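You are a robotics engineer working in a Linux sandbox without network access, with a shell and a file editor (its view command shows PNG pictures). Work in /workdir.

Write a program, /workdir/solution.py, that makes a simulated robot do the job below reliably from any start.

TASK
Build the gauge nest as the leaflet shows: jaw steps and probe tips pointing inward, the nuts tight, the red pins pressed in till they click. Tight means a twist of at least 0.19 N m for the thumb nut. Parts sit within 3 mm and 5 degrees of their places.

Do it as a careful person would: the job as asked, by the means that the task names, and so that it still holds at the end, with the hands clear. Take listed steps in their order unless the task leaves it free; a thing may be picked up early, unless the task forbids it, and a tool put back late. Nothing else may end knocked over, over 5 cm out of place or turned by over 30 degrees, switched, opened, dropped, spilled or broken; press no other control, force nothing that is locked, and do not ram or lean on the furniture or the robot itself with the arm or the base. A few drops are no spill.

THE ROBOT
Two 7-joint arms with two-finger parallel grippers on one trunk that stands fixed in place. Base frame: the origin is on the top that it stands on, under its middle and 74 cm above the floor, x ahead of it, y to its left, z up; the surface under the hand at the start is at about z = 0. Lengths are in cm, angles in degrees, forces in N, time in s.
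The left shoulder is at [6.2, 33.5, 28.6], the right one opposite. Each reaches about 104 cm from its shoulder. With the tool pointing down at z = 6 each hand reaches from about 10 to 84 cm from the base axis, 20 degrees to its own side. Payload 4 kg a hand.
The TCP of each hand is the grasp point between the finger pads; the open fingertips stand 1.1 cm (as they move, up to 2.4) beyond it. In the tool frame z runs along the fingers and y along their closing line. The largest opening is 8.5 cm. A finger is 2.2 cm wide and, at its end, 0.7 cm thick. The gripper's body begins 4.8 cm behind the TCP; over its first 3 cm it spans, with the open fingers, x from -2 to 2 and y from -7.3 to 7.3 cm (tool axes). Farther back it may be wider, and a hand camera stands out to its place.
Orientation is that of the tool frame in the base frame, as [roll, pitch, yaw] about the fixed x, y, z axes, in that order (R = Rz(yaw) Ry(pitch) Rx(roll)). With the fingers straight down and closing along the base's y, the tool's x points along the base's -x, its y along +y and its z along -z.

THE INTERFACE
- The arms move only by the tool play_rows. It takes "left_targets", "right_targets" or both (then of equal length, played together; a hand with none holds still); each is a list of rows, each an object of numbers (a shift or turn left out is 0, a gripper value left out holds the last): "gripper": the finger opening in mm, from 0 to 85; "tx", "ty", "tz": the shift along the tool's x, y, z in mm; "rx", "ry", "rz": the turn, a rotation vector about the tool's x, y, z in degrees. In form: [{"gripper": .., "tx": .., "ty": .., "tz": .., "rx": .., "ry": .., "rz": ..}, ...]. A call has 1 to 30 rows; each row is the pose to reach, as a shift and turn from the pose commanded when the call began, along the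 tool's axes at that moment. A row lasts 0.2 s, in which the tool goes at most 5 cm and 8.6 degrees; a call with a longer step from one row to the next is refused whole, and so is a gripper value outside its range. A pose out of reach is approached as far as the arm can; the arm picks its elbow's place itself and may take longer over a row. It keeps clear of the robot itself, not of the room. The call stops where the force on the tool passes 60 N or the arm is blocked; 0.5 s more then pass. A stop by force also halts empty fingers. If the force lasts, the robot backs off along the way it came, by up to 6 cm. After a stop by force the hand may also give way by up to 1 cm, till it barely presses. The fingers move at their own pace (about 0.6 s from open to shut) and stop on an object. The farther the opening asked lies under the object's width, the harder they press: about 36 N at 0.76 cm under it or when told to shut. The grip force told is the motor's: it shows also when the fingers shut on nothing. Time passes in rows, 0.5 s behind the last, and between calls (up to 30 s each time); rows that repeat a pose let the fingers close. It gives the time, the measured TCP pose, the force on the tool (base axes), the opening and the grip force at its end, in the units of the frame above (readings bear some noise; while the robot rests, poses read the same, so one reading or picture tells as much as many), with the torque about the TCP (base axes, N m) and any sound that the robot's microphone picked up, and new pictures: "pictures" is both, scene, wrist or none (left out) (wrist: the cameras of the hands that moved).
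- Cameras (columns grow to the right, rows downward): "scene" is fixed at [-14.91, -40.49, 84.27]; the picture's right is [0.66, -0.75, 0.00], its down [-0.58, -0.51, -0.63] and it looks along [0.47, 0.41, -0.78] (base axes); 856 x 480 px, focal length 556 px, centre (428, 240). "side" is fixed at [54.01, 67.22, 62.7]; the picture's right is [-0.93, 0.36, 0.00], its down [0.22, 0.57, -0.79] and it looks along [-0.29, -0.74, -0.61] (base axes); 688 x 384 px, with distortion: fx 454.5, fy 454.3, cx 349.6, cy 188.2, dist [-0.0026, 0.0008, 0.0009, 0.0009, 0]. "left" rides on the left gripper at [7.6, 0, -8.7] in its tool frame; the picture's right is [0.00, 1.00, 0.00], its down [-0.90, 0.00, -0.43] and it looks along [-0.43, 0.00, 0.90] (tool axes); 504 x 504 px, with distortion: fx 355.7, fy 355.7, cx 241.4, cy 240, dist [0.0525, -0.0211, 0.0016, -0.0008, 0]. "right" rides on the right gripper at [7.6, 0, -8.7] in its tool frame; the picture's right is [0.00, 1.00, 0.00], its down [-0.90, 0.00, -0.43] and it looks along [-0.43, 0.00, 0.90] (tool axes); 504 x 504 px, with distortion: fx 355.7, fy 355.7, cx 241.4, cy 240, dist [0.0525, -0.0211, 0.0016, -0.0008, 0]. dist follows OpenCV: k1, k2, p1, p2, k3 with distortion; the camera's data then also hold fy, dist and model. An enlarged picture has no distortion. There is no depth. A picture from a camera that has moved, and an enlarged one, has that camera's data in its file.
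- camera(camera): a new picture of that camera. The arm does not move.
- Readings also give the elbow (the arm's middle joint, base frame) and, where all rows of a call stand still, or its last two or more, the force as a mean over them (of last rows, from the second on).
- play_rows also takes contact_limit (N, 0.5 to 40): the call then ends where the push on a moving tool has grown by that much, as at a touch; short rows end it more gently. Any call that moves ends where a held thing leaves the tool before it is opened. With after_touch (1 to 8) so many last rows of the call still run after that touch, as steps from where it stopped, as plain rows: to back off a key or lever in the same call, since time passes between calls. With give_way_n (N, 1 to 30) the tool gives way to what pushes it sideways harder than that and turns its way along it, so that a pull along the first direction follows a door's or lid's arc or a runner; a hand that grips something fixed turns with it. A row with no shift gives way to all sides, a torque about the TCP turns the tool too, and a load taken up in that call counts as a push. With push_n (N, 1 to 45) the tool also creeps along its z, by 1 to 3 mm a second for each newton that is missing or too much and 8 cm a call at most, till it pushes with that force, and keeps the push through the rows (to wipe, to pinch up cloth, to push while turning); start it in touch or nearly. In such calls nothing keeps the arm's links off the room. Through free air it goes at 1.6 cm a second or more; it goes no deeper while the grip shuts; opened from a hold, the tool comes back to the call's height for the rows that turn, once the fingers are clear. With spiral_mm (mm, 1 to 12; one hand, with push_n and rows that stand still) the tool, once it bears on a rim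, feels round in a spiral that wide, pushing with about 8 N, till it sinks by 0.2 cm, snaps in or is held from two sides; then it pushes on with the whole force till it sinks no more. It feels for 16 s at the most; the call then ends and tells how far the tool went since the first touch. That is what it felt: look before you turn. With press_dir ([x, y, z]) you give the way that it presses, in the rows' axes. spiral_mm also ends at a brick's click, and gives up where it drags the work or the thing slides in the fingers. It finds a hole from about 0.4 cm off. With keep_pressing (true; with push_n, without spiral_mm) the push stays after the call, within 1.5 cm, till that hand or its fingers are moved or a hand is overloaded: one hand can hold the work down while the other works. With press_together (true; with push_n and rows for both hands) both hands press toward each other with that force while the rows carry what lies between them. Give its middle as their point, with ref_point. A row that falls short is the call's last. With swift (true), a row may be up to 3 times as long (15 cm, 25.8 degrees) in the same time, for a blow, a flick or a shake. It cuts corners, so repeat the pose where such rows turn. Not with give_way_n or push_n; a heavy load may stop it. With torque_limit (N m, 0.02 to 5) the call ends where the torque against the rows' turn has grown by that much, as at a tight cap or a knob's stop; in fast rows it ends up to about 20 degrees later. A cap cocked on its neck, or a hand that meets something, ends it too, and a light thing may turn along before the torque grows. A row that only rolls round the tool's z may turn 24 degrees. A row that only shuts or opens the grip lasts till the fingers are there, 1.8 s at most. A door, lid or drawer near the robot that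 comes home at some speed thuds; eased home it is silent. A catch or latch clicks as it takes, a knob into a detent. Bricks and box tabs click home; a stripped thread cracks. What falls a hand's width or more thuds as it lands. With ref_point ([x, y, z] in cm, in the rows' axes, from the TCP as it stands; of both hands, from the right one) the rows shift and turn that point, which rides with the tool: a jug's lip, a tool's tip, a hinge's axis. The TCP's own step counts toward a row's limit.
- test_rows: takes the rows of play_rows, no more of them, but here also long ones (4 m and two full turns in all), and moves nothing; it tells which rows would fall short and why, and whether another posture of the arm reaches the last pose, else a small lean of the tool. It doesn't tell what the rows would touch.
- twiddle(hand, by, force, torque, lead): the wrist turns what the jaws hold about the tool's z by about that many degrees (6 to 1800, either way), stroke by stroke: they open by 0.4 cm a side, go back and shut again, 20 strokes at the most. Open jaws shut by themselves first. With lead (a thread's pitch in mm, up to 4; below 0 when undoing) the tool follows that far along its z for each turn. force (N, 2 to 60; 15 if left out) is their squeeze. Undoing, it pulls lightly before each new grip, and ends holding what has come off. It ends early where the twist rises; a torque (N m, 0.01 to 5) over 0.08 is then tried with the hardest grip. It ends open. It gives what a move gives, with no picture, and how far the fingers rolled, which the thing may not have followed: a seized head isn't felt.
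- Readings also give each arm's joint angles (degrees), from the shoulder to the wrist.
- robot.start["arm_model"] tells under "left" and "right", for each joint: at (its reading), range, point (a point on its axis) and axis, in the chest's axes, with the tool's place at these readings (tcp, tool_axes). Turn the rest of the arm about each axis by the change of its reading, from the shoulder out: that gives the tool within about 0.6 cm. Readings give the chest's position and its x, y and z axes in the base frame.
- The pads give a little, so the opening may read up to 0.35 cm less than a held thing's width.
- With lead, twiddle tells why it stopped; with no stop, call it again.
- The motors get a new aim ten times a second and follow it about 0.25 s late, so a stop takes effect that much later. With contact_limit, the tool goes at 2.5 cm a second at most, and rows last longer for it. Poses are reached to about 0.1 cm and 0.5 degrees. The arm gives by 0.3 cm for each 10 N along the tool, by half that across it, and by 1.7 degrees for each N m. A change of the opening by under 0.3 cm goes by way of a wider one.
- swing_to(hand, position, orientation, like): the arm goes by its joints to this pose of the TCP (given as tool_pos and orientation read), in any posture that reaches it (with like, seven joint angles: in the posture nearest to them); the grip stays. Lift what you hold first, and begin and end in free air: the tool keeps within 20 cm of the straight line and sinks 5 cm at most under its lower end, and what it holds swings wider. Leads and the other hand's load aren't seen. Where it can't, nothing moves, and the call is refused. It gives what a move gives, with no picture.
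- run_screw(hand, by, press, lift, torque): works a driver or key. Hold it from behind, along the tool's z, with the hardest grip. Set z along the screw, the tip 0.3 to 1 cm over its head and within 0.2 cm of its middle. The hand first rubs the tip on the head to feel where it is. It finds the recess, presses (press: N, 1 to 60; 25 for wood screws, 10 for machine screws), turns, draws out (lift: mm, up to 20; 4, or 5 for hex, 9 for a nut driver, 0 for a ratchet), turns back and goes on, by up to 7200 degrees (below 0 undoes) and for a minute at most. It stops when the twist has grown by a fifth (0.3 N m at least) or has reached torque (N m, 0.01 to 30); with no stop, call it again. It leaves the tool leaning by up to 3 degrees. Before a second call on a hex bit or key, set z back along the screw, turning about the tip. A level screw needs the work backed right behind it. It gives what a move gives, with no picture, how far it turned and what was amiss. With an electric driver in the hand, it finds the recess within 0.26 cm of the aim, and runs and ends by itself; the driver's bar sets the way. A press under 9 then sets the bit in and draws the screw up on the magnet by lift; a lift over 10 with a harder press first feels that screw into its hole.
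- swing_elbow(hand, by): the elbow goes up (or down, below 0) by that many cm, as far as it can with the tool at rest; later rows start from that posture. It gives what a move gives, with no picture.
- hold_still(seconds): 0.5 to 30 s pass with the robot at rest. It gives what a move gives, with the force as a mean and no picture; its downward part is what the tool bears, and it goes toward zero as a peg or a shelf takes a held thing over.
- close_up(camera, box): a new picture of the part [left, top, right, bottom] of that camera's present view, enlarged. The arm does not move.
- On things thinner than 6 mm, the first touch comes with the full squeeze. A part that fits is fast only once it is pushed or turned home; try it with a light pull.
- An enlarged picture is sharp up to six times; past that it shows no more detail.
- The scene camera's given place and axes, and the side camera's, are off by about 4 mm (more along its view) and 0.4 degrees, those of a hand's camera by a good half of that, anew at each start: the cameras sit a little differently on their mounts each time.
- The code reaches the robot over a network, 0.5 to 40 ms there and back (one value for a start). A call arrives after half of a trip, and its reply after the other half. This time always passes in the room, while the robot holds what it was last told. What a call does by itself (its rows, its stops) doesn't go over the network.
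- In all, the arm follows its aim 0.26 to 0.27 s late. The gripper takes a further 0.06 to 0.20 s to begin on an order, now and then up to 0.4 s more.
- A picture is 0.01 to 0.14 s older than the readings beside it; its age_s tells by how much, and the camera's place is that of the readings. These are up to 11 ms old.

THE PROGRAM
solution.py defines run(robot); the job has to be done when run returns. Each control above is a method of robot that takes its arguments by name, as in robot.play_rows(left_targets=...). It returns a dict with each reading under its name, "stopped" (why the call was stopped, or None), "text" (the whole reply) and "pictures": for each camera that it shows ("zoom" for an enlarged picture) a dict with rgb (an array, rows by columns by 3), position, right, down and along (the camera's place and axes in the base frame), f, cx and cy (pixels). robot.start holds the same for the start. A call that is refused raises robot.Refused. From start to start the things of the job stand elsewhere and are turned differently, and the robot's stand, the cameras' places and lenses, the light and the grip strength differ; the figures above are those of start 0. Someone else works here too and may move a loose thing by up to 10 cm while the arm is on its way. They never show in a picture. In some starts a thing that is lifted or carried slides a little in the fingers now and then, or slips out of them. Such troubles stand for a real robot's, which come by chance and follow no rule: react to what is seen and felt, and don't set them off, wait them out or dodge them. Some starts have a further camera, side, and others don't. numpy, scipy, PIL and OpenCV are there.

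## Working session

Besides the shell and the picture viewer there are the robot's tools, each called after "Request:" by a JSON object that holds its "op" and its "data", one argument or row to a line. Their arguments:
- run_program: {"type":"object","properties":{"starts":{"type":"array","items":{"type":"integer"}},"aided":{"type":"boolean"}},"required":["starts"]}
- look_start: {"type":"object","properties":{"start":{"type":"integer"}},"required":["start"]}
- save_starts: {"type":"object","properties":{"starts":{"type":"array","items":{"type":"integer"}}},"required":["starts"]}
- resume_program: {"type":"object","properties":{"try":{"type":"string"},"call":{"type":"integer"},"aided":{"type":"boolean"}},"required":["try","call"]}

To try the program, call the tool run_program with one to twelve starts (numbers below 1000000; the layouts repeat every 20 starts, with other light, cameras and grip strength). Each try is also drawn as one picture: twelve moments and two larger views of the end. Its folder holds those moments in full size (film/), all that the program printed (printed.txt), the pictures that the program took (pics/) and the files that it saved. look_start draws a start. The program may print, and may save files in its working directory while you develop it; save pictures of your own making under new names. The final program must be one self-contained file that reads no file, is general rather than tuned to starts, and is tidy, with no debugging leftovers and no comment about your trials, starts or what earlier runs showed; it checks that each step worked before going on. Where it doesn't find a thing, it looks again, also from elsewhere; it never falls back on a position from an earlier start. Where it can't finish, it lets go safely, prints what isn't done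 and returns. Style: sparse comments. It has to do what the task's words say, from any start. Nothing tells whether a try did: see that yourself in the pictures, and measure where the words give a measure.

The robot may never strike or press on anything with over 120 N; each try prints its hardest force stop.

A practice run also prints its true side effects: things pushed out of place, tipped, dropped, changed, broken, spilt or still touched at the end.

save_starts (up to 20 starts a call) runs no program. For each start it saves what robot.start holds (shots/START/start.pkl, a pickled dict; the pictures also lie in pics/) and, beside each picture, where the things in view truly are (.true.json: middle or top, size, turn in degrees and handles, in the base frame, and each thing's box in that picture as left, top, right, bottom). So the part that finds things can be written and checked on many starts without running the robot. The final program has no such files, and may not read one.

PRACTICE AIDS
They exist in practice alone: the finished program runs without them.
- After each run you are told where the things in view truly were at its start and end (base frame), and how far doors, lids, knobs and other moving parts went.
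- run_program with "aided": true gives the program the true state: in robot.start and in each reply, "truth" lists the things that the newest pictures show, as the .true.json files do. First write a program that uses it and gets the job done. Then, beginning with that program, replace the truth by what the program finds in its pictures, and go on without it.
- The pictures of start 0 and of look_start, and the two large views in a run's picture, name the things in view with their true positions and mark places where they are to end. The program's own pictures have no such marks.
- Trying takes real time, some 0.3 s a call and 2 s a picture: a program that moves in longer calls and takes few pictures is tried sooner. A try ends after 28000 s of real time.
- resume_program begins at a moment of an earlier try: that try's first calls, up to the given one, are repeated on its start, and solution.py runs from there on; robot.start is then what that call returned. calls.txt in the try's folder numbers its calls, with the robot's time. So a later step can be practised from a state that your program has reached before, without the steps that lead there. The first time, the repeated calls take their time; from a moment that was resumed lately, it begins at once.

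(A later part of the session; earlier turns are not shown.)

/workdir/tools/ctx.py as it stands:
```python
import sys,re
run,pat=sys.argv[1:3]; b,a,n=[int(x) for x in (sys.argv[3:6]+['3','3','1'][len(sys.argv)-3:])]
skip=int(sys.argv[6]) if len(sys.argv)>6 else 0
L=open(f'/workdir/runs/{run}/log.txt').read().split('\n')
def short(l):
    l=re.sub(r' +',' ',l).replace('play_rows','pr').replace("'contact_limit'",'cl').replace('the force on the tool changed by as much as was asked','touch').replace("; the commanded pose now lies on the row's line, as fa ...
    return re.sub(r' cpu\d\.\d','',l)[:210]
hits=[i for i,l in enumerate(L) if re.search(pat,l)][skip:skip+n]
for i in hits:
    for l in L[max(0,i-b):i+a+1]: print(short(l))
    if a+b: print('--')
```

View /workdir/v/a.png

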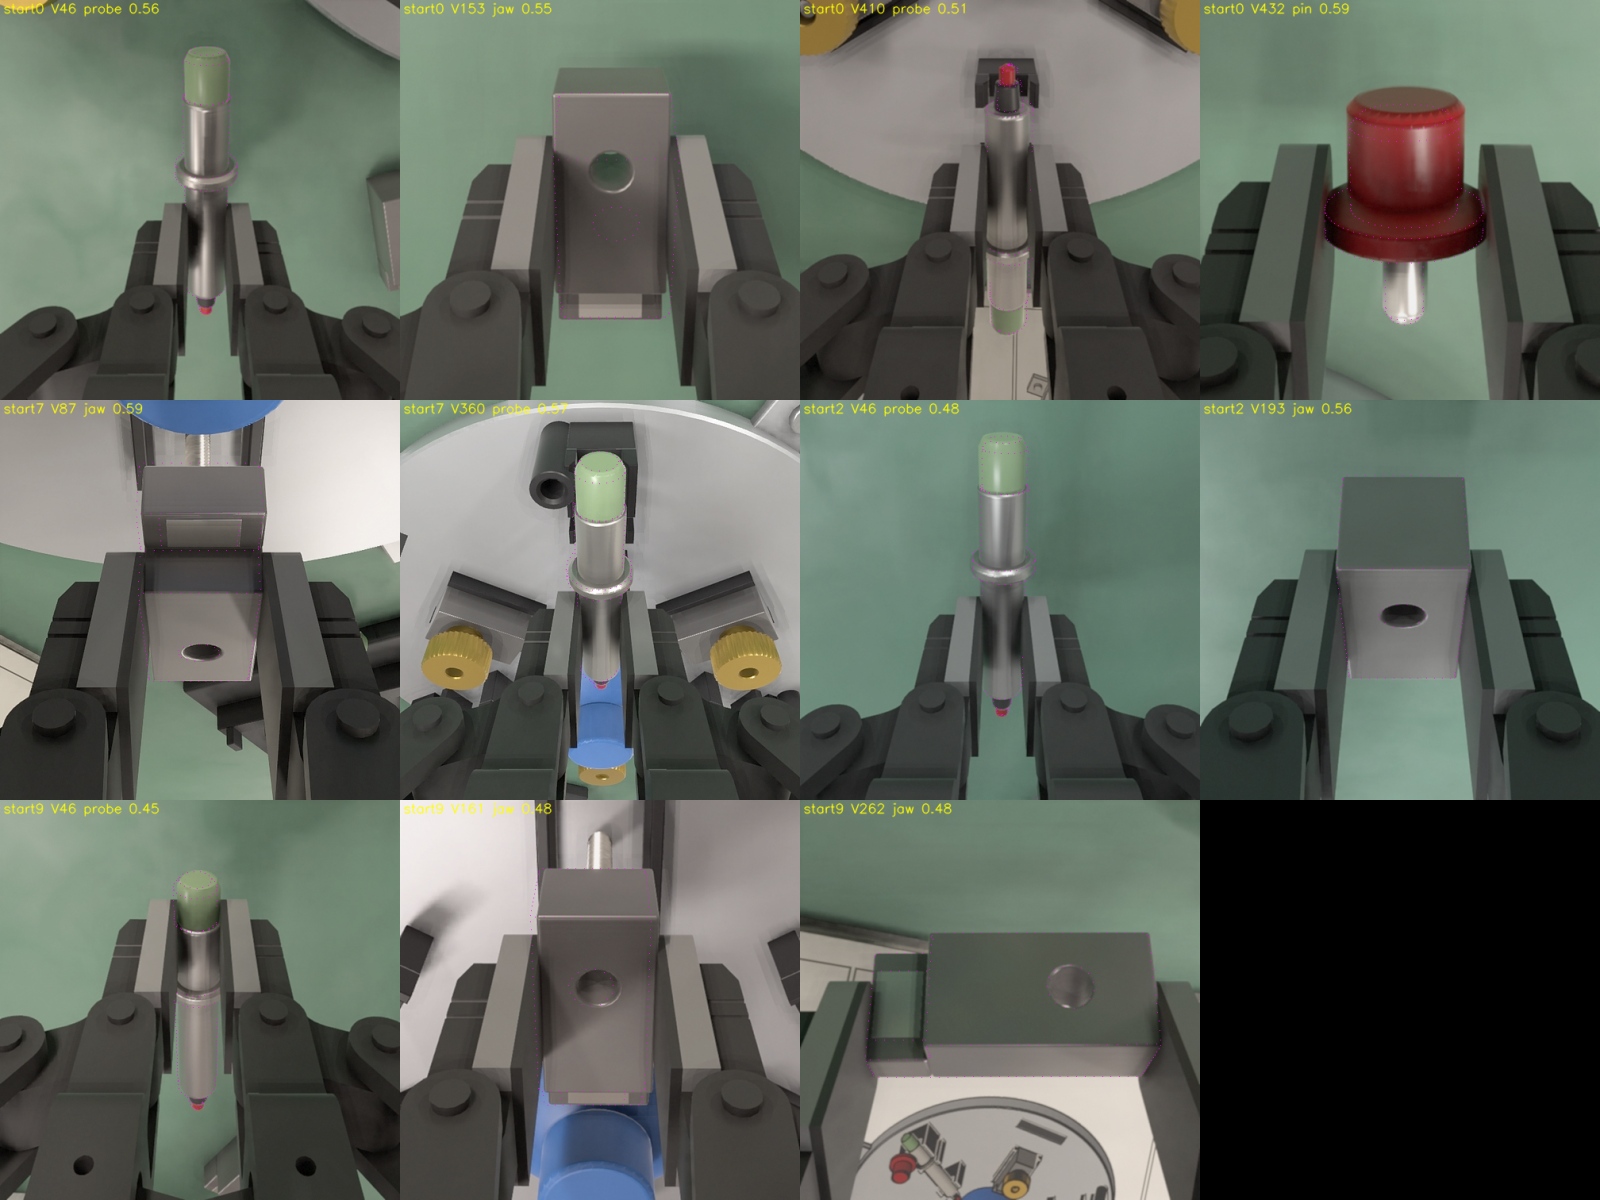

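```bash
cd /workdir; for r in 7 0 2 9; do d=runs/013_start$r; echo $r $(stat -c %y $d/solution.py | cut -c12-19) $(ls -tr --time-style=+%T -l $d/pics | sed -n 2p | awk '{print $6}') $(stat -c %y $d/log.txt | cut -c12-19) $(tail -1 $d/log.txt) $(grep -c ' look ' $d/log.txt) $(du -sh $d | cut -f1); done; unset OMP_NUM_THREADS; nproc; df -h /workdir | tail -1; free -m | head -2; python tools/ctx.py 013_start7 "push_n|<- insert" 3 1 2 10;  python tools/ctx.py 013_start7 "insert right.*probe" 0 5 1; grep -c snap runs/013_start{7,0,2}/log.txt
```

```text
7 20:55:09 00:00:00 21:17:58 1310.8 #440 cpu total 147 116 124M
0 20:55:10 00:00:00 21:20:20 1491.6 #530 cpu total 189 132 138M
2 20:55:09 00:00:00 21:20:02 1465.1 #533 cpu total 182 125 131M
9 20:55:09 00:00:00 21:35:45 2356.6 #987 cpu total 645 275 278M
2
/dev/vda        252G  2.8G   79G   4% /
               total        used        free      shared  buff/cache   available
Mem:            3987         352        3162          13         697        3634
1234.6 #383 . pr right 1 [28.63,7.76,8.64] F [0.2,0.3,0.3] w 1.48 
1236.4 #384 . pr right 6 {cl: 4} [28.58,7.74,8.15] F [1.5,-0.6,1.1] w 1.48 
1237.7 #385 . pr right 4 {cl: 6} [28.58,7.75,7.7] F [-0.1,-1.7,4.3] w 1.48 
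1237.7 #385 <- insert True
1237.7 #385 release right P[28.57,7.81,2.78]y-105t180 pin2
--
1237.7 #385 . pr right 4 {cl: 6} [28.58,7.75,7.7] F [-0.1,-1.7,4.3] w 1.48 
1237.7 #385 <- insert True
1237.7 #385 release right P[28.57,7.81,2.78]y-105t180 pin2
1239.9 #386 . pr right 8 {'push_n': 22} [28.58,7.77,7.0] F [-1.9,-3.7,20.8] w 1.48 heard: snap
1241.4 #387 . pr right 1 [28.57,7.77,7.0] F [-0.2,-0.8,0.6] w 2.06 
--
1107.4 #300 insert right P[41.05,18.01,5.45]y90t11 probe0 False
1108.7 #301 . pr right 1 [41.08,17.95,6.92] F [0.4,0.8,-1.0] w 1.21 
1109.5 #302 . pr right 1 [40.94,18.08,6.87] F [0.2,0.0,-0.6] w 1.21 
1110.2 #303 . pr right 1 [41.08,17.95,6.82] F [-1.1,0.0,-1.3] w 1.21 
1111.9 #304 . pr right 6 {cl: 4} [41.05,17.98,6.19] F [-0.3,-0.3,0.1] w 1.21 
1114.4 #305 . pr right 8 {cl: 6} [41.07,18.03,5.48] F [0.2,0.2,1.1] w 1.21 stopped in row 8 (right hand): touch
--
runs/013_start7/log.txt:3
runs/013_start0/log.txt:3
runs/013_start2/log.txt:3
```

```bash
cd /workdir; wc -l src/*.py tools/*.py; ls runs | tail -20; cat src/a_geom.py src/b_models.py
```

```text
   205 src/a_geom.py
   152 src/b_models.py
   214 src/c_vision.py
   154 src/d_arm.py
   260 src/e_scene.py
   294 src/f_plan.py
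   446 src/g_job.py
    94 src/x0.py
   150 src/x_dev.py
    11 tools/ctx.py
    32 tools/dev.py
    27 tools/lm.py
    70 tools/meas.py
     8 tools/mk.py
    62 tools/mock.py
    13 tools/mont.py
    40 tools/rec.py
     6 tools/sub.py
   112 tools/survey009.py
    18 tools/t4.py
     7 tools/truth.py
  2375 total
008_start7
009_start0
009_start1
009_start10
009_start11
009_start2
009_start3
009_start4
009_start5
009_start6
009_start7
009_start8
009_start9
010_start7
011_start7
012_start7
013_start0
013_start2
013_start7
013_start9
"""Builds the gauge nest: cone, jaws, thumb nuts, probes, locking pins.

Lengths are in cm and angles in degrees. A pose is a 4x4 matrix.
"""
import collections
import contextlib
import functools
import itertools
import math

import cv2
import numpy as np
from scipy import ndimage
from scipy.spatial import cKDTree
from scipy.spatial.transform import Rotation

X, Y, Z = np.eye(3)


# ---------------------------------------------------------------- poses

def unit(v):
    v = np.asarray(v, float)
    return v / (np.linalg.norm(v, axis=-1, keepdims=True) + 1e-12)


def rot(axis, angle):
    x, y, z = unit(axis)
    k = np.array([[0, -z, y], [z, 0, -x], [-y, x, 0]])
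    a = math.radians(angle)
    return np.eye(3) + math.sin(a) * k + (1 - math.cos(a)) * k @ k


def pose(p=(0, 0, 0), R=None):
    T = np.eye(4)
    T[:3, 3] = p
    if R is not None:
        T[:3, :3] = R
    return T


def turn(axis, angle):
    return pose(R=rot(axis, angle))


def inv(T):
    return pose(-T[:3, :3].T @ T[:3, 3], T[:3, :3].T)


def apply(T, P):
    return np.asarray(P, float) @ T[:3, :3].T + T[:3, 3]


def shifted(T, d):
    return pose(T[:3, 3] + d, T[:3, :3])


def nudge(v):
    """Pose of a shift v[:3] and a rotation vector v[3:] in radians."""
    return pose(v[:3], Rotation.from_rotvec(v[3:]).as_matrix())


def rotvec(R):
    return Rotation.from_matrix(R).as_rotvec(degrees=True)


def angle_between(a, b):
    return math.degrees(math.acos(np.clip(unit(a) @ unit(b), -1, 1)))


def align(a, b):
    """The smallest rotation that takes direction a to direction b."""
    axis = np.cross(unit(a), unit(b))
    if np.linalg.norm(axis) < 1e-6:
        axis = np.cross(a, X if abs(unit(a)[0]) < 0.9 else Y)
    return rot(axis, angle_between(a, b))


def heading(v):
    return math.degrees(math.atan2(v[1], v[0]))


def polar(r, angle, z=0.0):
    return np.array([r * math.cos(math.radians(angle)), r * math.sin(math.radians(angle)), z])


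def wrap(a):
    return (a + 180) % 360 - 180


def norm(v):
    return float(np.linalg.norm(v))


# ---------------------------------------------------------------- solids

class Shape:
    """A union of convex pieces, with the edges that show in a picture."""

    def __init__(self, step=0.25):
        self.step = step
        self.pieces, self.tints, self.hulls, self.cones = [], [], [], []
        self.points, self.tangents = np.zeros((0, 3)), np.zeros((0, 3))
        self.marks = []

    def _piece(self, normals, anchors, corners, tint, T):
        n = unit(normals) @ T[:3, :3].T
        self.pieces.append((n, np.sum(n * apply(T, anchors), 1)))
        self.hulls.append(apply(T, corners))
        self.tints.append(tint)
        self.centres = np.array([h.mean(0) for h in self.hulls])
        self.radii = np.array([np.linalg.norm(h - c, axis=1).max() for h, c in zip(self.hulls, self.centres)])
        self.reach = float((np.linalg.norm(self.centres, axis=1) + self.radii).max())

    def _edge(self, P, tangents, T, flat):
        """A flat edge shows without a corner, as the rim of a hole or an inlay does."""
        self.marks += range(len(self.points), len(self.points) + len(P) * flat)
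        self.points = np.vstack([self.points, apply(T, P)])
        self.tangents = np.vstack([self.tangents, unit(tangents) @ T[:3, :3].T])

    def _count(self, length, least):
        return max(least, int(length / self.step))

    def line(self, a, b, T=np.eye(4), flat=False):
        a, b = np.asarray(a, float), np.asarray(b, float)
        n = self._count(norm(b - a), 1)
        self._edge(a + np.outer((np.arange(n) + 0.5) / n, b - a), np.tile(b - a, (n, 1)), T, flat)
        return self

    def ring(self, r, z, T=np.eye(4), flat=False):
        n = min(self._count(6.3 * r, 12), 120)
        a = np.arange(n) * 2 * math.pi / n
        c, s = np.cos(a), np.sin(a)
        self._edge(np.c_[r * c, r * s, np.full(n, z)], np.c_[-s, c, 0 * a], T, flat)
        return self

    def prism(self, x0, x1, section, tint, T=np.eye(4), edges=True):
        """A convex (y, z) section drawn out along x."""
        s = np.array(section, float)
        d = np.roll(s, -1, 0) - s
        n = np.c_[d[:, 1], -d[:, 0]]
        n *= np.sign(np.sum(n * (s - s.mean(0)), 1))[:, None]
        a, b = np.c_[np.full(len(s), x0), s], np.c_[np.full(len(s), x1), s]
        self._piece(np.vstack([np.c_[np.zeros(len(s)), n], -X, X]), np.vstack([a, a[0], b[0]]),
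                    np.vstack([a, b]), tint, T)
        for i in range(len(s) if edges else 0):
            self.line(a[i], b[i], T).line(a[i - 1], a[i], T).line(b[i - 1], b[i], T)
        return self

    def box(self, x, y, z, tint, T=np.eye(4), edges=True):
        return self.prism(*x, [(y[0], z[0]), (y[1], z[0]), (y[1], z[1]), (y[0], z[1])], tint, T, edges)

    def lathe(self, profile, tint, T=np.eye(4), edges=True, sides=20):
        """A convex (radius, z) profile turned about z."""
        a = np.arange(sides) * 2 * math.pi / sides
        out = np.c_[np.cos(a), np.sin(a), 0 * a]
        normals, anchors = [[-Z, Z]], [[Z * profile[0][1], Z * profile[-1][1]]]
        for (r0, z0), (r1, z1) in zip(profile, profile[1:]):
            normals.append(out * (z1 - z0) + Z * (r0 - r1))
            anchors.append(out * r0 + Z * z0)
            if edges:
                self.cones.append((T, r0, z0, r1, z1, self._count(z1 - z0, 1)))
        self._piece(np.vstack(normals), np.vstack(anchors), np.vstack([out * r + Z * z for r, z in profile]), tint, T)
        for r, z in profile if edges else ():
            self.ring(r, z, T)
        return self

    def outline(self, eye):
        """Points on all edges and contours, with their tangents, for a camera at eye."""
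        P, D = [self.points], [self.tangents]
        for T, r0, z0, r1, z1, n in self.cones:
            e = apply(inv(T), eye)
            c = (r0 + (r1 - r0) * (e[2] - z0) / (z1 - z0)) / (math.hypot(e[0], e[1]) + 1e-9)
            for side in (-1, 1):
                a = heading(e) + side * math.degrees(math.acos(np.clip(c, -1, 1)))
                p0, p1 = apply(T, [polar(r0, a, z0), polar(r1, a, z1)])
                P.append(p0 + np.outer((np.arange(n) + 0.5) / n, p1 - p0))
                D.append(np.tile(unit(p1 - p0) * (abs(c) < 0.97), (n, 1)))
        return np.vstack(P), np.vstack(D)

    def cast(self, eye, rays):
        """Distance, piece and normal of the first hit along each unit ray."""
        far = np.full(len(rays), np.inf)
        piece, normal = np.full(len(rays), -1), np.zeros((len(rays), 3))
        to = self.centres - eye
        near = np.sum(to * to, 1) - (rays @ to.T) ** 2 < self.radii ** 2 * 1.1
        for k in np.flatnonzero(near.any(0)):
            n, d = self.pieces[k]
            i = np.flatnonzero(near[:, k])
            rate = rays[i] @ n.T + 1e-12
            t = (d - n @ eye) / rate
            ins = np.where(rate < 0, t, -np.inf)
            enter = ins.max(1)
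            hit = (enter < np.where(rate > 0, t, np.inf).min(1)) & (enter > 0) & (enter < far[i])
            far[i[hit]], piece[i[hit]], normal[i[hit]] = enter[hit], k, n[ins.argmax(1)[hit]]
        return far, piece, normal

    def gaps(self, P, slack, limit):
        """For each nearby piece, its least distance from the points less their slack."""
        out = []
        near = np.linalg.norm(P[:, None] - self.centres, axis=2) - slack[:, None] < self.radii + limit
        for k in np.flatnonzero(near.any(0)):
            n, d = self.pieces[k]
            out.append(((P[near[:, k]] @ n.T - d).max(1) - slack[near[:, k]]).min())
        return out


# ---------------------------------------------------------------- the kit

MAT, METAL, DARK, RED, GOLD, BLUE, CAP, ANY = range(8)
PLATE_TOP, PLATE_RADIUS, STUD_RADIUS = 1.2, 12.2, 6.41
JAW_HOLE = -1.03


def plate_shape():
    s = Shape(0.3).lathe([(PLATE_RADIUS, 0), (PLATE_RADIUS, PLATE_TOP)], METAL, edges=False, sides=48)
    s.ring(PLATE_RADIUS - 0.03, PLATE_TOP, flat=True)
    s.lathe([(0.59, PLATE_TOP), (0.59, 3.0), (0.46, 3.17)], METAL)
    s.box((-11.3, -9.7), (-2.8, 2.8), (1.1, PLATE_TOP + 0.01), ANY, edges=False)
    for side in (-1, 1):
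        s.box((-1.25, 1.25), (11.5, 14.7), (0, 0.5), METAL, turn(Z, 90 + 90 * side), edges=False)
    for angle in (0, 120, 240):
        T = turn(Z, angle)
        for x0, x1 in ((5.57, 6.35), (8.92, 9.4), (9.93, 11.66)):
            s.box((x0, x1), (-1.03, 0.91), (PLATE_TOP, 2.88), DARK, T)
            for k, outer in ((-1, 1.03), (1, 0.91)):
                wall = [(0.635, 2.88), (outer, 2.88), (outer, 3.78), (0.8, 3.78), (0.635, 3.53)]
                s.prism(x0, x1, [(k * y, z) for y, z in wall], DARK, T)
        s.lathe([(0.61, PLATE_TOP), (0.61, 4.1)], DARK, T @ pose([11.07, 1.25, 0]))
        T = turn(Z, angle + 60)
        for k in (-1, 1):
            rail = [(1.05, PLATE_TOP), (1.49, PLATE_TOP), (1.49, 1.8), (1.19, 1.8), (1.05, 1.55)]
            s.prism(3.61, 7.8, [(k * y, z) for y, z in rail], DARK, T)
        s.lathe([(0.285, PLATE_TOP), (0.285, 4.15), (0.2, 4.3)], METAL, T @ pose([STUD_RADIUS, 0, 0]))
    return s


def cone_shape():
    s = Shape(0.2).lathe([(2.7, 0), (2.7, 2.55), (1.32, 3.6)], BLUE, sides=32)
    return s.lathe([(1.3, 3.6), (1.3, 5.05), (1.15, 5.2)], BLUE)


def jaw_shape():
    """The step is at the +x end."""
    s = Shape(0.15).box((-2.4, 1.28), (-0.98, 0.98), (0, 1.8), METAL)
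    s.box((1.28, 2.36), (-0.98, 0.98), (0, 1.0), METAL)
    for z, y in ((0, -0.63), (1.8, 0.63)):
        s.ring(0.38, z, pose([JAW_HOLE, 0, 0]), flat=True).line((1.35, y, 1.0), (2.3, y, 1.0), flat=True)
    return s


def nut_shape():
    s = Shape(0.12).lathe([(0.73, 0), (0.73, 0.65)], GOLD).lathe([(1.21, 0.65), (1.21, 1.72)], GOLD)
    return s.ring(0.37, 1.72, flat=True).ring(0.37, 0, flat=True)


def probe_shape():
    """The red tip is at the +z end."""
    s = Shape(0.15).lathe([(0.4, -4.4), (0.55, -4.2), (0.56, -3.23)], CAP)
    s.lathe([(0.6, -3.23), (0.6, 3.16)], METAL).lathe([(0.835, -1.32), (0.835, -0.93)], METAL)
    return s.lathe([(0.335, 3.16), (0.29, 3.85)], DARK).lathe([(0.19, 3.85), (0.19, 4.22), (0.06, 4.33)], RED)


def pin_shape():
    s = Shape(0.1).lathe([(0.18, 0), (0.27, 0.12), (0.27, 1.35)], METAL)
    return s.lathe([(1.1, 1.35), (1.1, 1.69)], RED).lathe([(0.745, 1.69), (0.745, 2.87), (0.62, 3.0)], RED)


def stand_shape():
    s = Shape(0.4).box((-6.2, 6.2), (-1.8, 1.8), (0, 0.6), DARK)
    for x in (-4, 0, 4):
        s.lathe([(0.85, 0.6), (0.85, 2.5)], DARK, pose([x, 0, 0]))
    return s


def rest_shape():
    s = Shape(0.5).box((-5.5, 5.5), (-6.2, 6.2), (0, 0.8), DARK)
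    for y in (-2.2, 2.2):
        s.box((-4.9, 4.9), (y - 0.45, y + 0.45), (0.8, 2.5), DARK, edges=False)
    return s


def leaflet_shape():
    """An easel whose front foot lies along x, leaning back toward +y."""
    s = Shape(1.0).prism(-21, 21, [(0, 0), (0.3, 0), (1.1, 1.6), (0.8, 1.6)], METAL)
    s.prism(-21, 21, [(0.8, 1.6), (1.1, 1.6), (13.6, 26.5), (13.3, 26.5)], ANY)
    return s.prism(-21, 21, [(0.3, 0), (19.3, 0), (19.3, 0.3), (13.6, 26.5)], ANY, edges=False)


SHAPES = dict(plate=plate_shape(), cone=cone_shape(), jaw=jaw_shape(), nut=nut_shape(), probe=probe_shape(),
              pin=pin_shape(), stand=stand_shape(), rest=rest_shape(), leaflet=leaflet_shape())


Seat = collections.namedtuple('Seat', 'kind index')
COUNT = dict(cone=1, jaw=3, nut=3, probe=3, pin=3, stand=1, rest=1)
PARTS = ('cone', 'jaw', 'nut', 'probe', 'pin')
SEATS = [Seat(kind, i) for kind in PARTS for i in range(COUNT[kind])]


def seat_pose(seat):
    """A part's place on the plate."""
    cradle, stud = turn(Z, 120 * seat.index), turn(Z, 120 * seat.index + 60) @ pose([STUD_RADIUS, 0, PLATE_TOP])
    return dict(cone=pose([0, 0, PLATE_TOP]), jaw=stud @ turn(Z, 180) @ pose([-JAW_HOLE, 0, 0]),
                nut=stud @ pose([0, 0, 1.8]), probe=cradle @ pose([8.535, 0, 3.48]) @ turn(Y, -90),
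                pin=cradle @ pose([11.07, 1.25, 2.78]))[seat.kind]


class Thing:
    def __init__(self, kind, T, shape=None):
        self.kind, self.T, self.shape = kind, T, shape or SHAPES[kind]
        self.views, self.score, self.seat, self.fast, self.setbacks, self.moves = [], 0.0, None, False, 0, 0
        corners = np.vstack(self.shape.hulls)
        self.centre, self.size = (corners.min(0) + corners.max(0)) / 2, np.ptp(corners, axis=0).max() / 2

    @property
    def middle(self):
        return apply(self.T, self.centre)


# ---------------------------------------------------------------- the robot's body

def fingertip(opening):
    """How far the fingers reach beyond the TCP."""
    return math.sqrt(5.7 ** 2 - (opening / 2 - 0.6) ** 2) - 3.28


@functools.lru_cache(None)
def hand_shape(opening):
    h, tip = opening / 2, fingertip(opening)
    s = Shape(0.4)
    for k in (-1, 1):
        for x, section in ((1.1, [(h, tip), (h + 0.75, tip), (h + 0.75, tip - 3.8), (h, tip - 3.8)]),
                           (0.7, [(h, tip - 0.65), (h + 1.42, tip - 0.65), (h + 1.42, tip - 4), (h, tip - 4)])):
            s.prism(-x, x, [(k * y, z) for y, z in section], ANY)
    s.step = 1.0
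    for k in (-1, 1):
        for x, section in ((1.4, [(h + 0.1, tip - 3.9), (h + 1.5, tip - 3.9), (h + 3.2, tip - 4.8),
                                  (h + 3.2, tip - 5.8), (h + 0.1, tip - 5.8)]),
                           (2.0, [(h + 0.1, tip - 5.2), (h + 3.2, tip - 5.4), (7.3, -8.5), (0.6, -9.5)])):
            s.prism(-x, x, [(k * y, z) for y, z in section], ANY)
    s.box((-2, 2), (-4.3, 4.3), (-10, -4.8), ANY).box((-5.5, -3.2), (-2, 2), (-12.5, -8.4), ANY)
    s.box((-3.8, 3.8), (-3.8, 3.8), (-17, -8), ANY).box((3.8, 8.3), (-4.7, 4.7), (-17, -14), ANY)
    for y in (-1.4, 1.4):
        corners = [(6.3, y, -9.3), (8.8, y, -8.2), (10.2, y, -10.7), (7.5, y, -11.9)]
        for i in range(4):
            s.line(corners[i - 1], corners[i])
    return s


def rod(shape, a, b, radius):
    a, b = np.asarray(a, float), np.asarray(b, float)
    return shape.lathe([(radius, 0), (radius, norm(b - a))], ANY, pose(a, align(Z, b - a)), edges=False, sides=12)


def mast_shape():
    s = rod(rod(Shape(), (0, 0, 0), (0, 0, 8), 4.7), (0, 0, 8), (-32, 0, 90), 2.4)
    return s.box((-13.5, 7.5), (-3, 3), (7.5, 11), ANY, edges=False)
```

```bash
cd /workdir; cat src/c_vision.py src/d_arm.py
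```

```text
# ---------------------------------------------------------------- pictures

def ramp(v, low, high):
    return np.clip((v - low) / (high - low), 0, 1)


def chroma(rgb):
    """Log red over green, log blue over green, log green."""
    r, g, b = np.log(cv2.GaussianBlur(rgb, (0, 0), 1.0) + 10).transpose(2, 0, 1)
    return np.stack([r - g, b - g, g])


def mat_colour(rgb):
    c = chroma(rgb)
    green = (c[0] < -0.12) & (c[1] < -0.03)
    return np.median(c[:, green], 1) if green.mean() > 0.1 else None


def tint_layers(rgb, mat):
    """How well each pixel suits each tint, judged against the colour of the mat."""
    u, v, level = chroma(rgb) - (mat + [0.26, 0.17, 0]).astype(np.float32)[:, None, None]
    green, yellow = ramp(-2.7 * u - 1.76 * v, 0.35, 0.65), 0.55 * u - 0.84 * v
    red = ramp(u, 0.12, 0.3) * ramp(u + v, -0.05, 0.05)
    blue = ramp(v, 0.15, 0.3)
    cap = ramp(yellow, 0.05, 0.1) * ramp(-u, 0.06, 0.12) * (v > -0.45)
    gold = ramp(yellow, 0.12, 0.25) * (1 - cap) * (1 - red)
    plain = 1 - np.max([red, blue, cap, gold], 0)
    metal = plain * (1 - green)
    gold = np.maximum(gold, 0.5 * (rgb[..., :2].min(2) > 240))
    return np.float32([plain * green, metal, metal * ramp(-level, 0.2, 0.6), red, gold, blue, cap, np.ones_like(red)])


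class View:
    """One undistorted picture of a hand camera, and what is believed to be in it."""

    def __init__(self, picture, arm, body):
        u, _, v = np.linalg.svd(np.c_[picture['right'], picture['down'], picture['along']])
        self.given, self.arm, self.body = pose(picture['position'], u @ v), arm, body
        self.f, self.centre = picture['f'], np.array([picture['cx'], picture['cy']]) - 0.4
        self.rgb = picture['rgb'].astype(np.float32)
        self.size = len(self.rgb)
        self.relief = cv2.GaussianBlur(np.sqrt(self.rgb + 4), (0, 0), 0.8)
        if arm.mat is None:
            arm.mat = mat_colour(self.rgb)
        self.like = tint_layers(self.rgb, np.array([-0.26, -0.17, 5.0]) if arm.mat is None else arm.mat)

    @property
    def camera(self):
        return self.given @ self.arm.mount

    @property
    def eye(self):
        return self.camera[:3, 3]

    def project(self, P):
        q = apply(inv(self.camera), P)
        return q[..., :2] / np.maximum(q[..., 2:], 1e-3) * self.f + self.centre

    def rays(self, uv):
        q = (np.asarray(uv, float) - self.centre) / self.f
        return unit(np.concatenate([q, np.ones_like(q[..., :1])], -1)) @ self.camera[:3, :3].T

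    def at_height(self, uv, z):
        rays = self.rays(uv)
        return self.eye + rays * (z - self.eye[2]) / np.minimum(rays[..., 2:], -1e-3)

    def inside(self, uv, border=0):
        return ((uv >= border) & (uv <= self.size - 1 - border)).all(-1)

    def read(self, layer, uv):
        """Values of a layer of any resolution at picture coordinates."""
        i = np.clip((uv + 0.5) * (len(layer) / self.size), 0, len(layer) - 1).astype(int)
        return layer[i[..., 1], i[..., 0]]

    def grid(self):
        steps = np.arange(0.5, self.size, 2)
        return np.stack(np.meshgrid(steps, steps), -1)

    def render(self, things):
        """Half-size layers: the distance, tint and index of the nearest known thing."""
        shape = (self.size // 2,) * 2
        self.things = []
        self.depth, self.tint, self.owner = np.full(shape, 1e3, np.float32), np.full(shape, MAT), np.full(shape, -1)
        self.bundle = self.rays(self.grid()).reshape(-1, 3)
        for thing in self.body + things:
            self.draw(thing)

    def draw(self, thing):
        eye = apply(inv(thing.T), self.eye)
        to = thing.T[:3, 3] - self.eye
        i = np.flatnonzero(to @ to - (self.bundle @ to) ** 2 < thing.shape.reach ** 2)
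        far, piece, _ = thing.shape.cast(eye, self.bundle[i] @ thing.T[:3, :3])
        front = far < self.depth.flat[i]
        i = i[front]
        self.depth.flat[i], self.owner.flat[i] = far[front], len(self.things)
        self.tint.flat[i] = np.array(thing.shape.tints)[piece[front]]
        self.things.append(thing)

    def hidden(self, P, thing, spread=0):
        """Which points lie behind something other than the thing."""
        uv, far = self.project(P), np.linalg.norm(P - self.eye, axis=-1)
        own = self.things.index(thing) if thing in self.things else -2
        out = ~self.inside(uv, 4)
        for d in ((0, 0), (-1, -1), (-1, 1), (1, -1), (1, 1))[:5 if spread else 1]:
            at = uv + np.multiply(d, spread)
            out |= (self.read(self.depth, at) < far - 0.6) & (self.read(self.owner, at) != own)
        return out

    def edges(self, thing, T):
        """Visible edge points of a thing at pose T, their normals in the picture and the tints on both sides."""
        shape, eye = thing.shape, apply(inv(T), self.eye)
        P, along = shape.outline(eye)
        far = np.linalg.norm(P - eye, axis=1)
        side = np.cross(unit(P - eye), along)
        ok = np.linalg.norm(side, axis=1) > 0.3
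        side = 0.025 * unit(side)
        hit, piece, normal = (a.reshape(2, len(P), *a.shape[1:])
                              for a in shape.cast(eye, unit(np.vstack([P + side, P - side]) - eye)))
        hit, tint = np.minimum(hit, 1e3), np.array(shape.tints + [-1])[piece]
        sharp = (abs(hit[0] - hit[1]) > 0.3) | (np.sum(normal[0] * normal[1], 1) < 0.85) | (tint[0] != tint[1])
        sharp[shape.marks] = True
        ok &= sharp & (hit.max(0) > far - 0.12) & (hit.min(0) < far + 0.3)
        W = apply(T, P)
        ok &= ~self.hidden(W, thing, 3)
        return W[ok], unit(self.project(apply(T, P + side)[ok]) - self.project(W[ok])), tint[:, ok]

    def snap(self, uv, normals, tints, span):
        """Offset along each normal to the likeliest edge within the span, its strength and its colour match."""
        s = np.arange(-span - 1, span + 1.01, 0.5)
        line = (uv[:, None] + normals[:, None] * s[:, None]).astype(np.float32)
        across = np.c_[-normals[:, 1], normals[:, 0]][:, None].astype(np.float32)
        profile = sum(cv2.remap(self.relief, line + k * across, None, cv2.INTER_LINEAR,
                                borderMode=cv2.BORDER_REPLICATE) for k in (-1.5, 0, 1.5)) / 3
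        slope, s = np.linalg.norm(profile[:, 2:] - profile[:, :-2], axis=2), s[1:-1]
        peaks = slope[:, 1:-1] * ((slope[:, 1:-1] >= slope[:, 2:]) & (slope[:, 1:-1] >= slope[:, :-2]))
        match = 1
        for tint, other, way in ((tints[0], tints[1], 1), (tints[1], tints[0], -1)):
            x, y = np.rint(line[:, 2:-2] + 2.5 * way * normals[:, None]).clip(0, self.size - 1).astype(int).T
            like = self.like[np.where(tint < 0, other, tint), y, x]
            match = match * np.where(tint < 0, 1 - 0.7 * like, 0.15 + 0.85 * like).T
        i = np.arange(len(uv))
        k = (np.sqrt(peaks) * (0.1 + match) * np.exp(-0.5 * (s[1:-1] / span) ** 2)).argmax(1)
        a, b, c = slope[i, k], slope[i, k + 1], slope[i, k + 2]
        return s[k + 1] + 0.25 * np.clip((a - c) / (a - 2 * b + c - 1e-9), -2, 2), peaks[i, k], match[i, k]

    def patch(self, thing, T, cell):
        """A grid of picture points over the thing at pose T, with its distance and tint at each."""
        uv = self.project(apply(T, np.vstack(thing.shape.hulls))).clip(-self.size, 2 * self.size)
        grid = np.stack(np.meshgrid(*(np.arange(a, b + cell, cell) for a, b in zip(uv.min(0), uv.max(0)))), -1)
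        far, piece, _ = thing.shape.cast(apply(inv(T), self.eye), self.rays(grid).reshape(-1, 3) @ T[:3, :3])
        return grid, far.reshape(grid.shape[:2]), np.array(thing.shape.tints + [-1])[piece].reshape(grid.shape[:2])

    def pixels(self, length, P):
        return length * self.f / max(apply(inv(self.camera), P)[2], 5)

    def judge(self, thing, T):
        """How much of the thing at pose T is in sight, how well it matches, and the length of edge that it explains."""
        grid, far, tint = self.patch(thing, T, self.pixels(thing.shape.step, T[:3, 3]))
        uv, far, tint = grid[tint >= 0], far[tint >= 0], tint[tint >= 0]
        shown = ~self.hidden(self.eye + self.rays(uv) * far[:, None], thing)
        W, normals, tints = self.edges(thing, T)
        if shown.sum() < 10 or len(W) < 10:
            return 0.0, 0.0, 0.0
        groups = [self.read(self.like[t], uv[shown & (tint == t)]) for t in set(tint[shown])]
        colour = np.average([g.mean() for g in groups], weights=[len(g) ** 0.3 for g in groups])
        near = max(1.2, self.pixels(0.06, T[:3, 3]))
        offset, strength, _ = self.snap(self.project(W), normals, tints, math.ceil(2 * near))
        support = ramp(strength, 0.1, 0.45) * np.exp(-0.5 * (offset / near) ** 2)
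        return shown.mean(), support.mean() * colour, (support - 0.3).sum() * thing.shape.step * colour


def fit(thing, T, views, sigma, spans, axes=np.eye(3), prior=None, arm=None):
    """The pose near T at which the thing's edges meet those in the views.

    sigma is the trust in the prior pose, as shifts (cm) and turns (degrees) about the given axes.
    spans are the search distances of the rounds, in cm. With an arm, its camera mount is fitted too.
    """
    prior = T if prior is None else prior
    scale = np.r_[1, 1, 1, [math.pi / 180] * 3]
    sigma = np.r_[np.multiply(sigma, scale), np.array([0.3, 0.3, 0.4, 0.5, 0.5, 0.5]) * scale * (1 if arm else 1e-5)]
    middle = thing.centre
    for span in spans:
        centre, rows = apply(T, middle), []
        for view in views:
            W, normals, tints = view.edges(thing, T)
            if len(W) < 5:
                continue
            C = view.camera
            q = apply(inv(C), W)
            pixel = q[:, 2] / view.f
            reach = max(1.5, span / pixel.mean())
            offset, strength, match = view.snap(view.project(W), normals, tints, math.ceil(2 * reach) / 2)
            g = np.c_[normals, -np.sum(normals * q[:, :2], 1) / q[:, 2]]
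            w = g @ C[:3, :3].T
            weight = ramp(strength, 0.1, 0.9) * (0.2 + match) / (0.04 + pixel) ** 2
            rows.append(np.c_[w @ axes, np.cross(W - centre, w) @ axes, -g, -np.cross(q, g),
                              offset * pixel, weight, reach * pixel])
        if not rows:
            break
        rows = np.vstack(rows)
        J, error, weight, reach = rows[:, :12], rows[:, 12], rows[:, 13], rows[:, 14]
        mount = arm.mount if arm else np.eye(4)
        drift = np.r_[(centre - apply(prior, middle)) @ axes, np.radians(rotvec(T[:3, :3] @ prior[:3, :3].T)) @ axes,
                      mount[:3, 3], np.radians(rotvec(mount[:3, :3]))]
        step = np.zeros(12)
        for tolerance in (1.0, 0.6, 0.4, 0.3, 0.3):
            w = weight / (1 + ((error - J @ step) / (tolerance * reach)) ** 2) ** 2
            step = np.linalg.solve(J.T @ (J * w[:, None]) + np.diag(sigma ** -2), J.T @ (w * error) - drift / sigma ** 2)
        T = pose(centre) @ nudge(np.r_[axes @ step[:3], axes @ step[3:6]]) @ pose(-centre) @ T
        if arm:
            arm.mount = arm.mount @ nudge(step[6:])
    return T


# ---------------------------------------------------------------- arms

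UPPER_ARM, FOREARM, WRIST = 42.1, 31.4, 30.95
DOWN = np.diag([-1.0, 1.0, -1.0])
LENS, SIGHT = np.array([7.6, 0, -8.7]), unit([-0.43, 0, 0.9])


class Trouble(Exception):
    """A step went wrong; looking again and retrying may mend it."""


class Defeat(Exception):
    """The job cannot be finished."""


class Link:
    """The robot with its latest readings."""

    def __init__(self, robot):
        self.robot, self.reply, self.clicked = robot, robot.start, False

    def call(self, control, **arguments):
        try:
            reply = getattr(self.robot, control)(**arguments)
        except self.robot.Refused as refusal:
            raise Trouble(f'{control} was refused: {refusal}')
        if 'left_tool_pos' in reply:
            self.reply = reply
        self.clicked |= 'snap' in reply['text'] or 'click' in reply['text']
        return reply


class Arm:
    def __init__(self, link, name):
        self.link, self.name, self.side = link, name, 1 if name == 'left' else -1
        self.shoulder = np.array([6, 33 * self.side, 28.6])
        self.column = Thing('robot', np.eye(4), rod(Shape(), self.shoulder * [1, 1, 0], self.shoulder + 5 * Z, 4.9))
        self.aim, self.mount, self.mat, self.nest = self.tool, np.eye(4), None, None
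        self.held, self.hold, self.width = None, None, 0.0
        self.home = self.facing((32, 53 if self.side > 0 else -36, 30), -60 * self.side, 10)

    def reading(self, key):
        return np.array(self.link.reply[f'{self.name}_{key}'], float)

    @property
    def tool(self):
        return pose(self.reading('tool_pos'), Rotation.from_euler('xyz', self.reading('orientation'), True).as_matrix())

    @property
    def joints(self):
        return self.reading('joint angles')

    @property
    def opening(self):
        return float(np.clip(self.reading('gripper_width'), 0, 8.5))

    @property
    def parked(self):
        return np.allclose(self.aim, self.home)

    def facing(self, p, roll, tilt):
        """A downward tool pose at p. At roll 0 the camera is on the far side; tilt turns it to look straight down."""
        return pose(p, rot(Z, heading(p - self.shoulder) + 180 + roll) @ DOWN @ rot(Y, tilt))

    def solve(self, T):
        """Joint angles with the elbow up for a tool pose, or None."""
        w = T[:3, 3] - WRIST * T[:3, 2] - self.shoulder
        d, azimuth = norm(w), heading(w)
        if not 26.8 < d < 72 or abs(azimuth) > 135:
            return None
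        elbow = 180 - math.degrees(math.acos((UPPER_ARM ** 2 + FOREARM ** 2 - d * d) / (2 * UPPER_ARM * FOREARM)))
        lift = angle_between(w, Z) - math.degrees(math.acos((UPPER_ARM ** 2 + d * d - FOREARM ** 2) / (2 * UPPER_ARM * d)))
        M = (rot(Z, azimuth) @ rot(Y, lift + elbow)).T @ T[:3, :3] @ rot(Z, 180)
        a, b, c = heading(M[:, 2]), angle_between(M[:, 2], Z), heading([-M[2, 0], M[2, 1]])
        if abs(a) > 90:
            a, b, c = wrap(a + 180), -b, wrap(c + 180)
        if abs(b) > 110 or abs(c) > 160 or lift < -20:
            return None
        return np.array([-self.side * azimuth, lift, 0, elbow, self.side * a, b, self.side * c])

    def forward(self, q):
        """Elbow, wrist and tool pose for joint angles."""
        R = rot(Z, -self.side * q[0]) @ rot(Y, q[1])
        elbow = self.shoulder + UPPER_ARM * R[:, 2]
        R = R @ rot(Z, self.side * q[2]) @ rot(Y, q[3])
        wrist = elbow + FOREARM * R[:, 2]
        R = R @ rot(Z, self.side * q[4]) @ rot(Y, q[5]) @ rot(Z, self.side * q[6] + 180)
        return elbow, wrist, pose(wrist + WRIST * R[:, 2], R)

    def limbs(self, q, opening):
        elbow, wrist, tool = self.forward(q)
        links = rod(rod(Shape(), self.shoulder, elbow, 6), elbow, wrist, 5.5)
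        rod(links, wrist, apply(tool, [0, 0, -16]), 4.5)
        return [Thing('robot', np.eye(4), links), Thing('robot', tool, hand_shape(round(opening, 1)))]

    def body(self):
        links, hand = self.limbs(self.joints, self.opening)
        hand.T = self.tool
        return [links, hand, self.column]

    def envelope(self, q, opening):
        """Points of the hand and arm, each with the room that it needs around it."""
        elbow, wrist, tool = self.forward(q)
        hand = hand_shape(round(opening, 1)).points
        joints = [(self.shoulder + elbow) / 2, elbow, wrist, apply(tool, [0, 0, -19])]
        spine = np.vstack([np.linspace(a, b, 7) for a, b in zip(joints, joints[1:])])
        slack = np.clip(0.1 * (fingertip(opening) - hand[:, 2] - 1.5), 0, 0.8)
        return np.vstack([apply(tool, hand), spine]), np.r_[slack, np.full(len(spine), 5.5)]

    def moved(self, reply, target):
        """Books a finished move, and notices a lost load."""
        self.aim = self.tool if reply['stopped'] or target is None else target
        if self.held and (self.opening < self.width - 0.6 or 'left the' in (reply['stopped'] or '')):
            raise Trouble(f'the {self.held.kind} slipped out')
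        return reply

    def play(self, rows, target, **options):
        return self.moved(self.link.call('play_rows', **{f'{self.name}_targets': rows}, **options), target)

    def rows(self, poses):
        steps = [inv(self.aim) @ T for T in poses]
        return [dict(zip(('tx', 'ty', 'tz', 'rx', 'ry', 'rz'), np.r_[10 * D[:3, 3], rotvec(D[:3, :3])].tolist()))
                for D in steps]

    def line(self, T, step=3.0, **options):
        """A straight move. True if it got there."""
        D = inv(self.aim) @ T
        shift, spin = D[:3, 3], np.radians(rotvec(D[:3, :3]))
        n = int(np.clip(math.ceil(max(norm(shift) / step, norm(spin) / 0.12)), 1, 30))
        reply = self.play(self.rows([self.aim @ nudge(np.r_[shift, spin] * (k + 1) / n) for k in range(n)]), T, **options)
        if norm(self.tool[:3, 3] - T[:3, 3]) > 0.6:
            self.aim = self.tool
            return False
        return not reply['stopped']

    def rise(self, height, step=3.0):
        return self.line(shifted(self.aim, height * Z), step)

    def swing(self, T):
        orientation = Rotation.from_matrix(T[:3, :3]).as_euler('xyz', True)
        reply = self.link.call('swing_to', hand=self.name, position=T[:3, 3].tolist(),
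                               orientation=orientation.tolist(), like=self.solve(T).tolist())
        if self.moved(reply, T)['stopped'] or norm(self.tool[:3, 3] - T[:3, 3]) > 1:
            self.aim = self.tool
            raise Trouble(f'the {self.name} arm did not get through')

    def fingers(self, opening):
        self.play([{'gripper': float(np.clip(10 * opening, 0, 85))}], self.aim)

    def push(self, force, rows=8, **options):
        """Presses straight down."""
        return self.play([{'tz': 0}] * rows, None, push_n=force, press_dir=(-self.aim[2, :3]).tolist(), **options)
```

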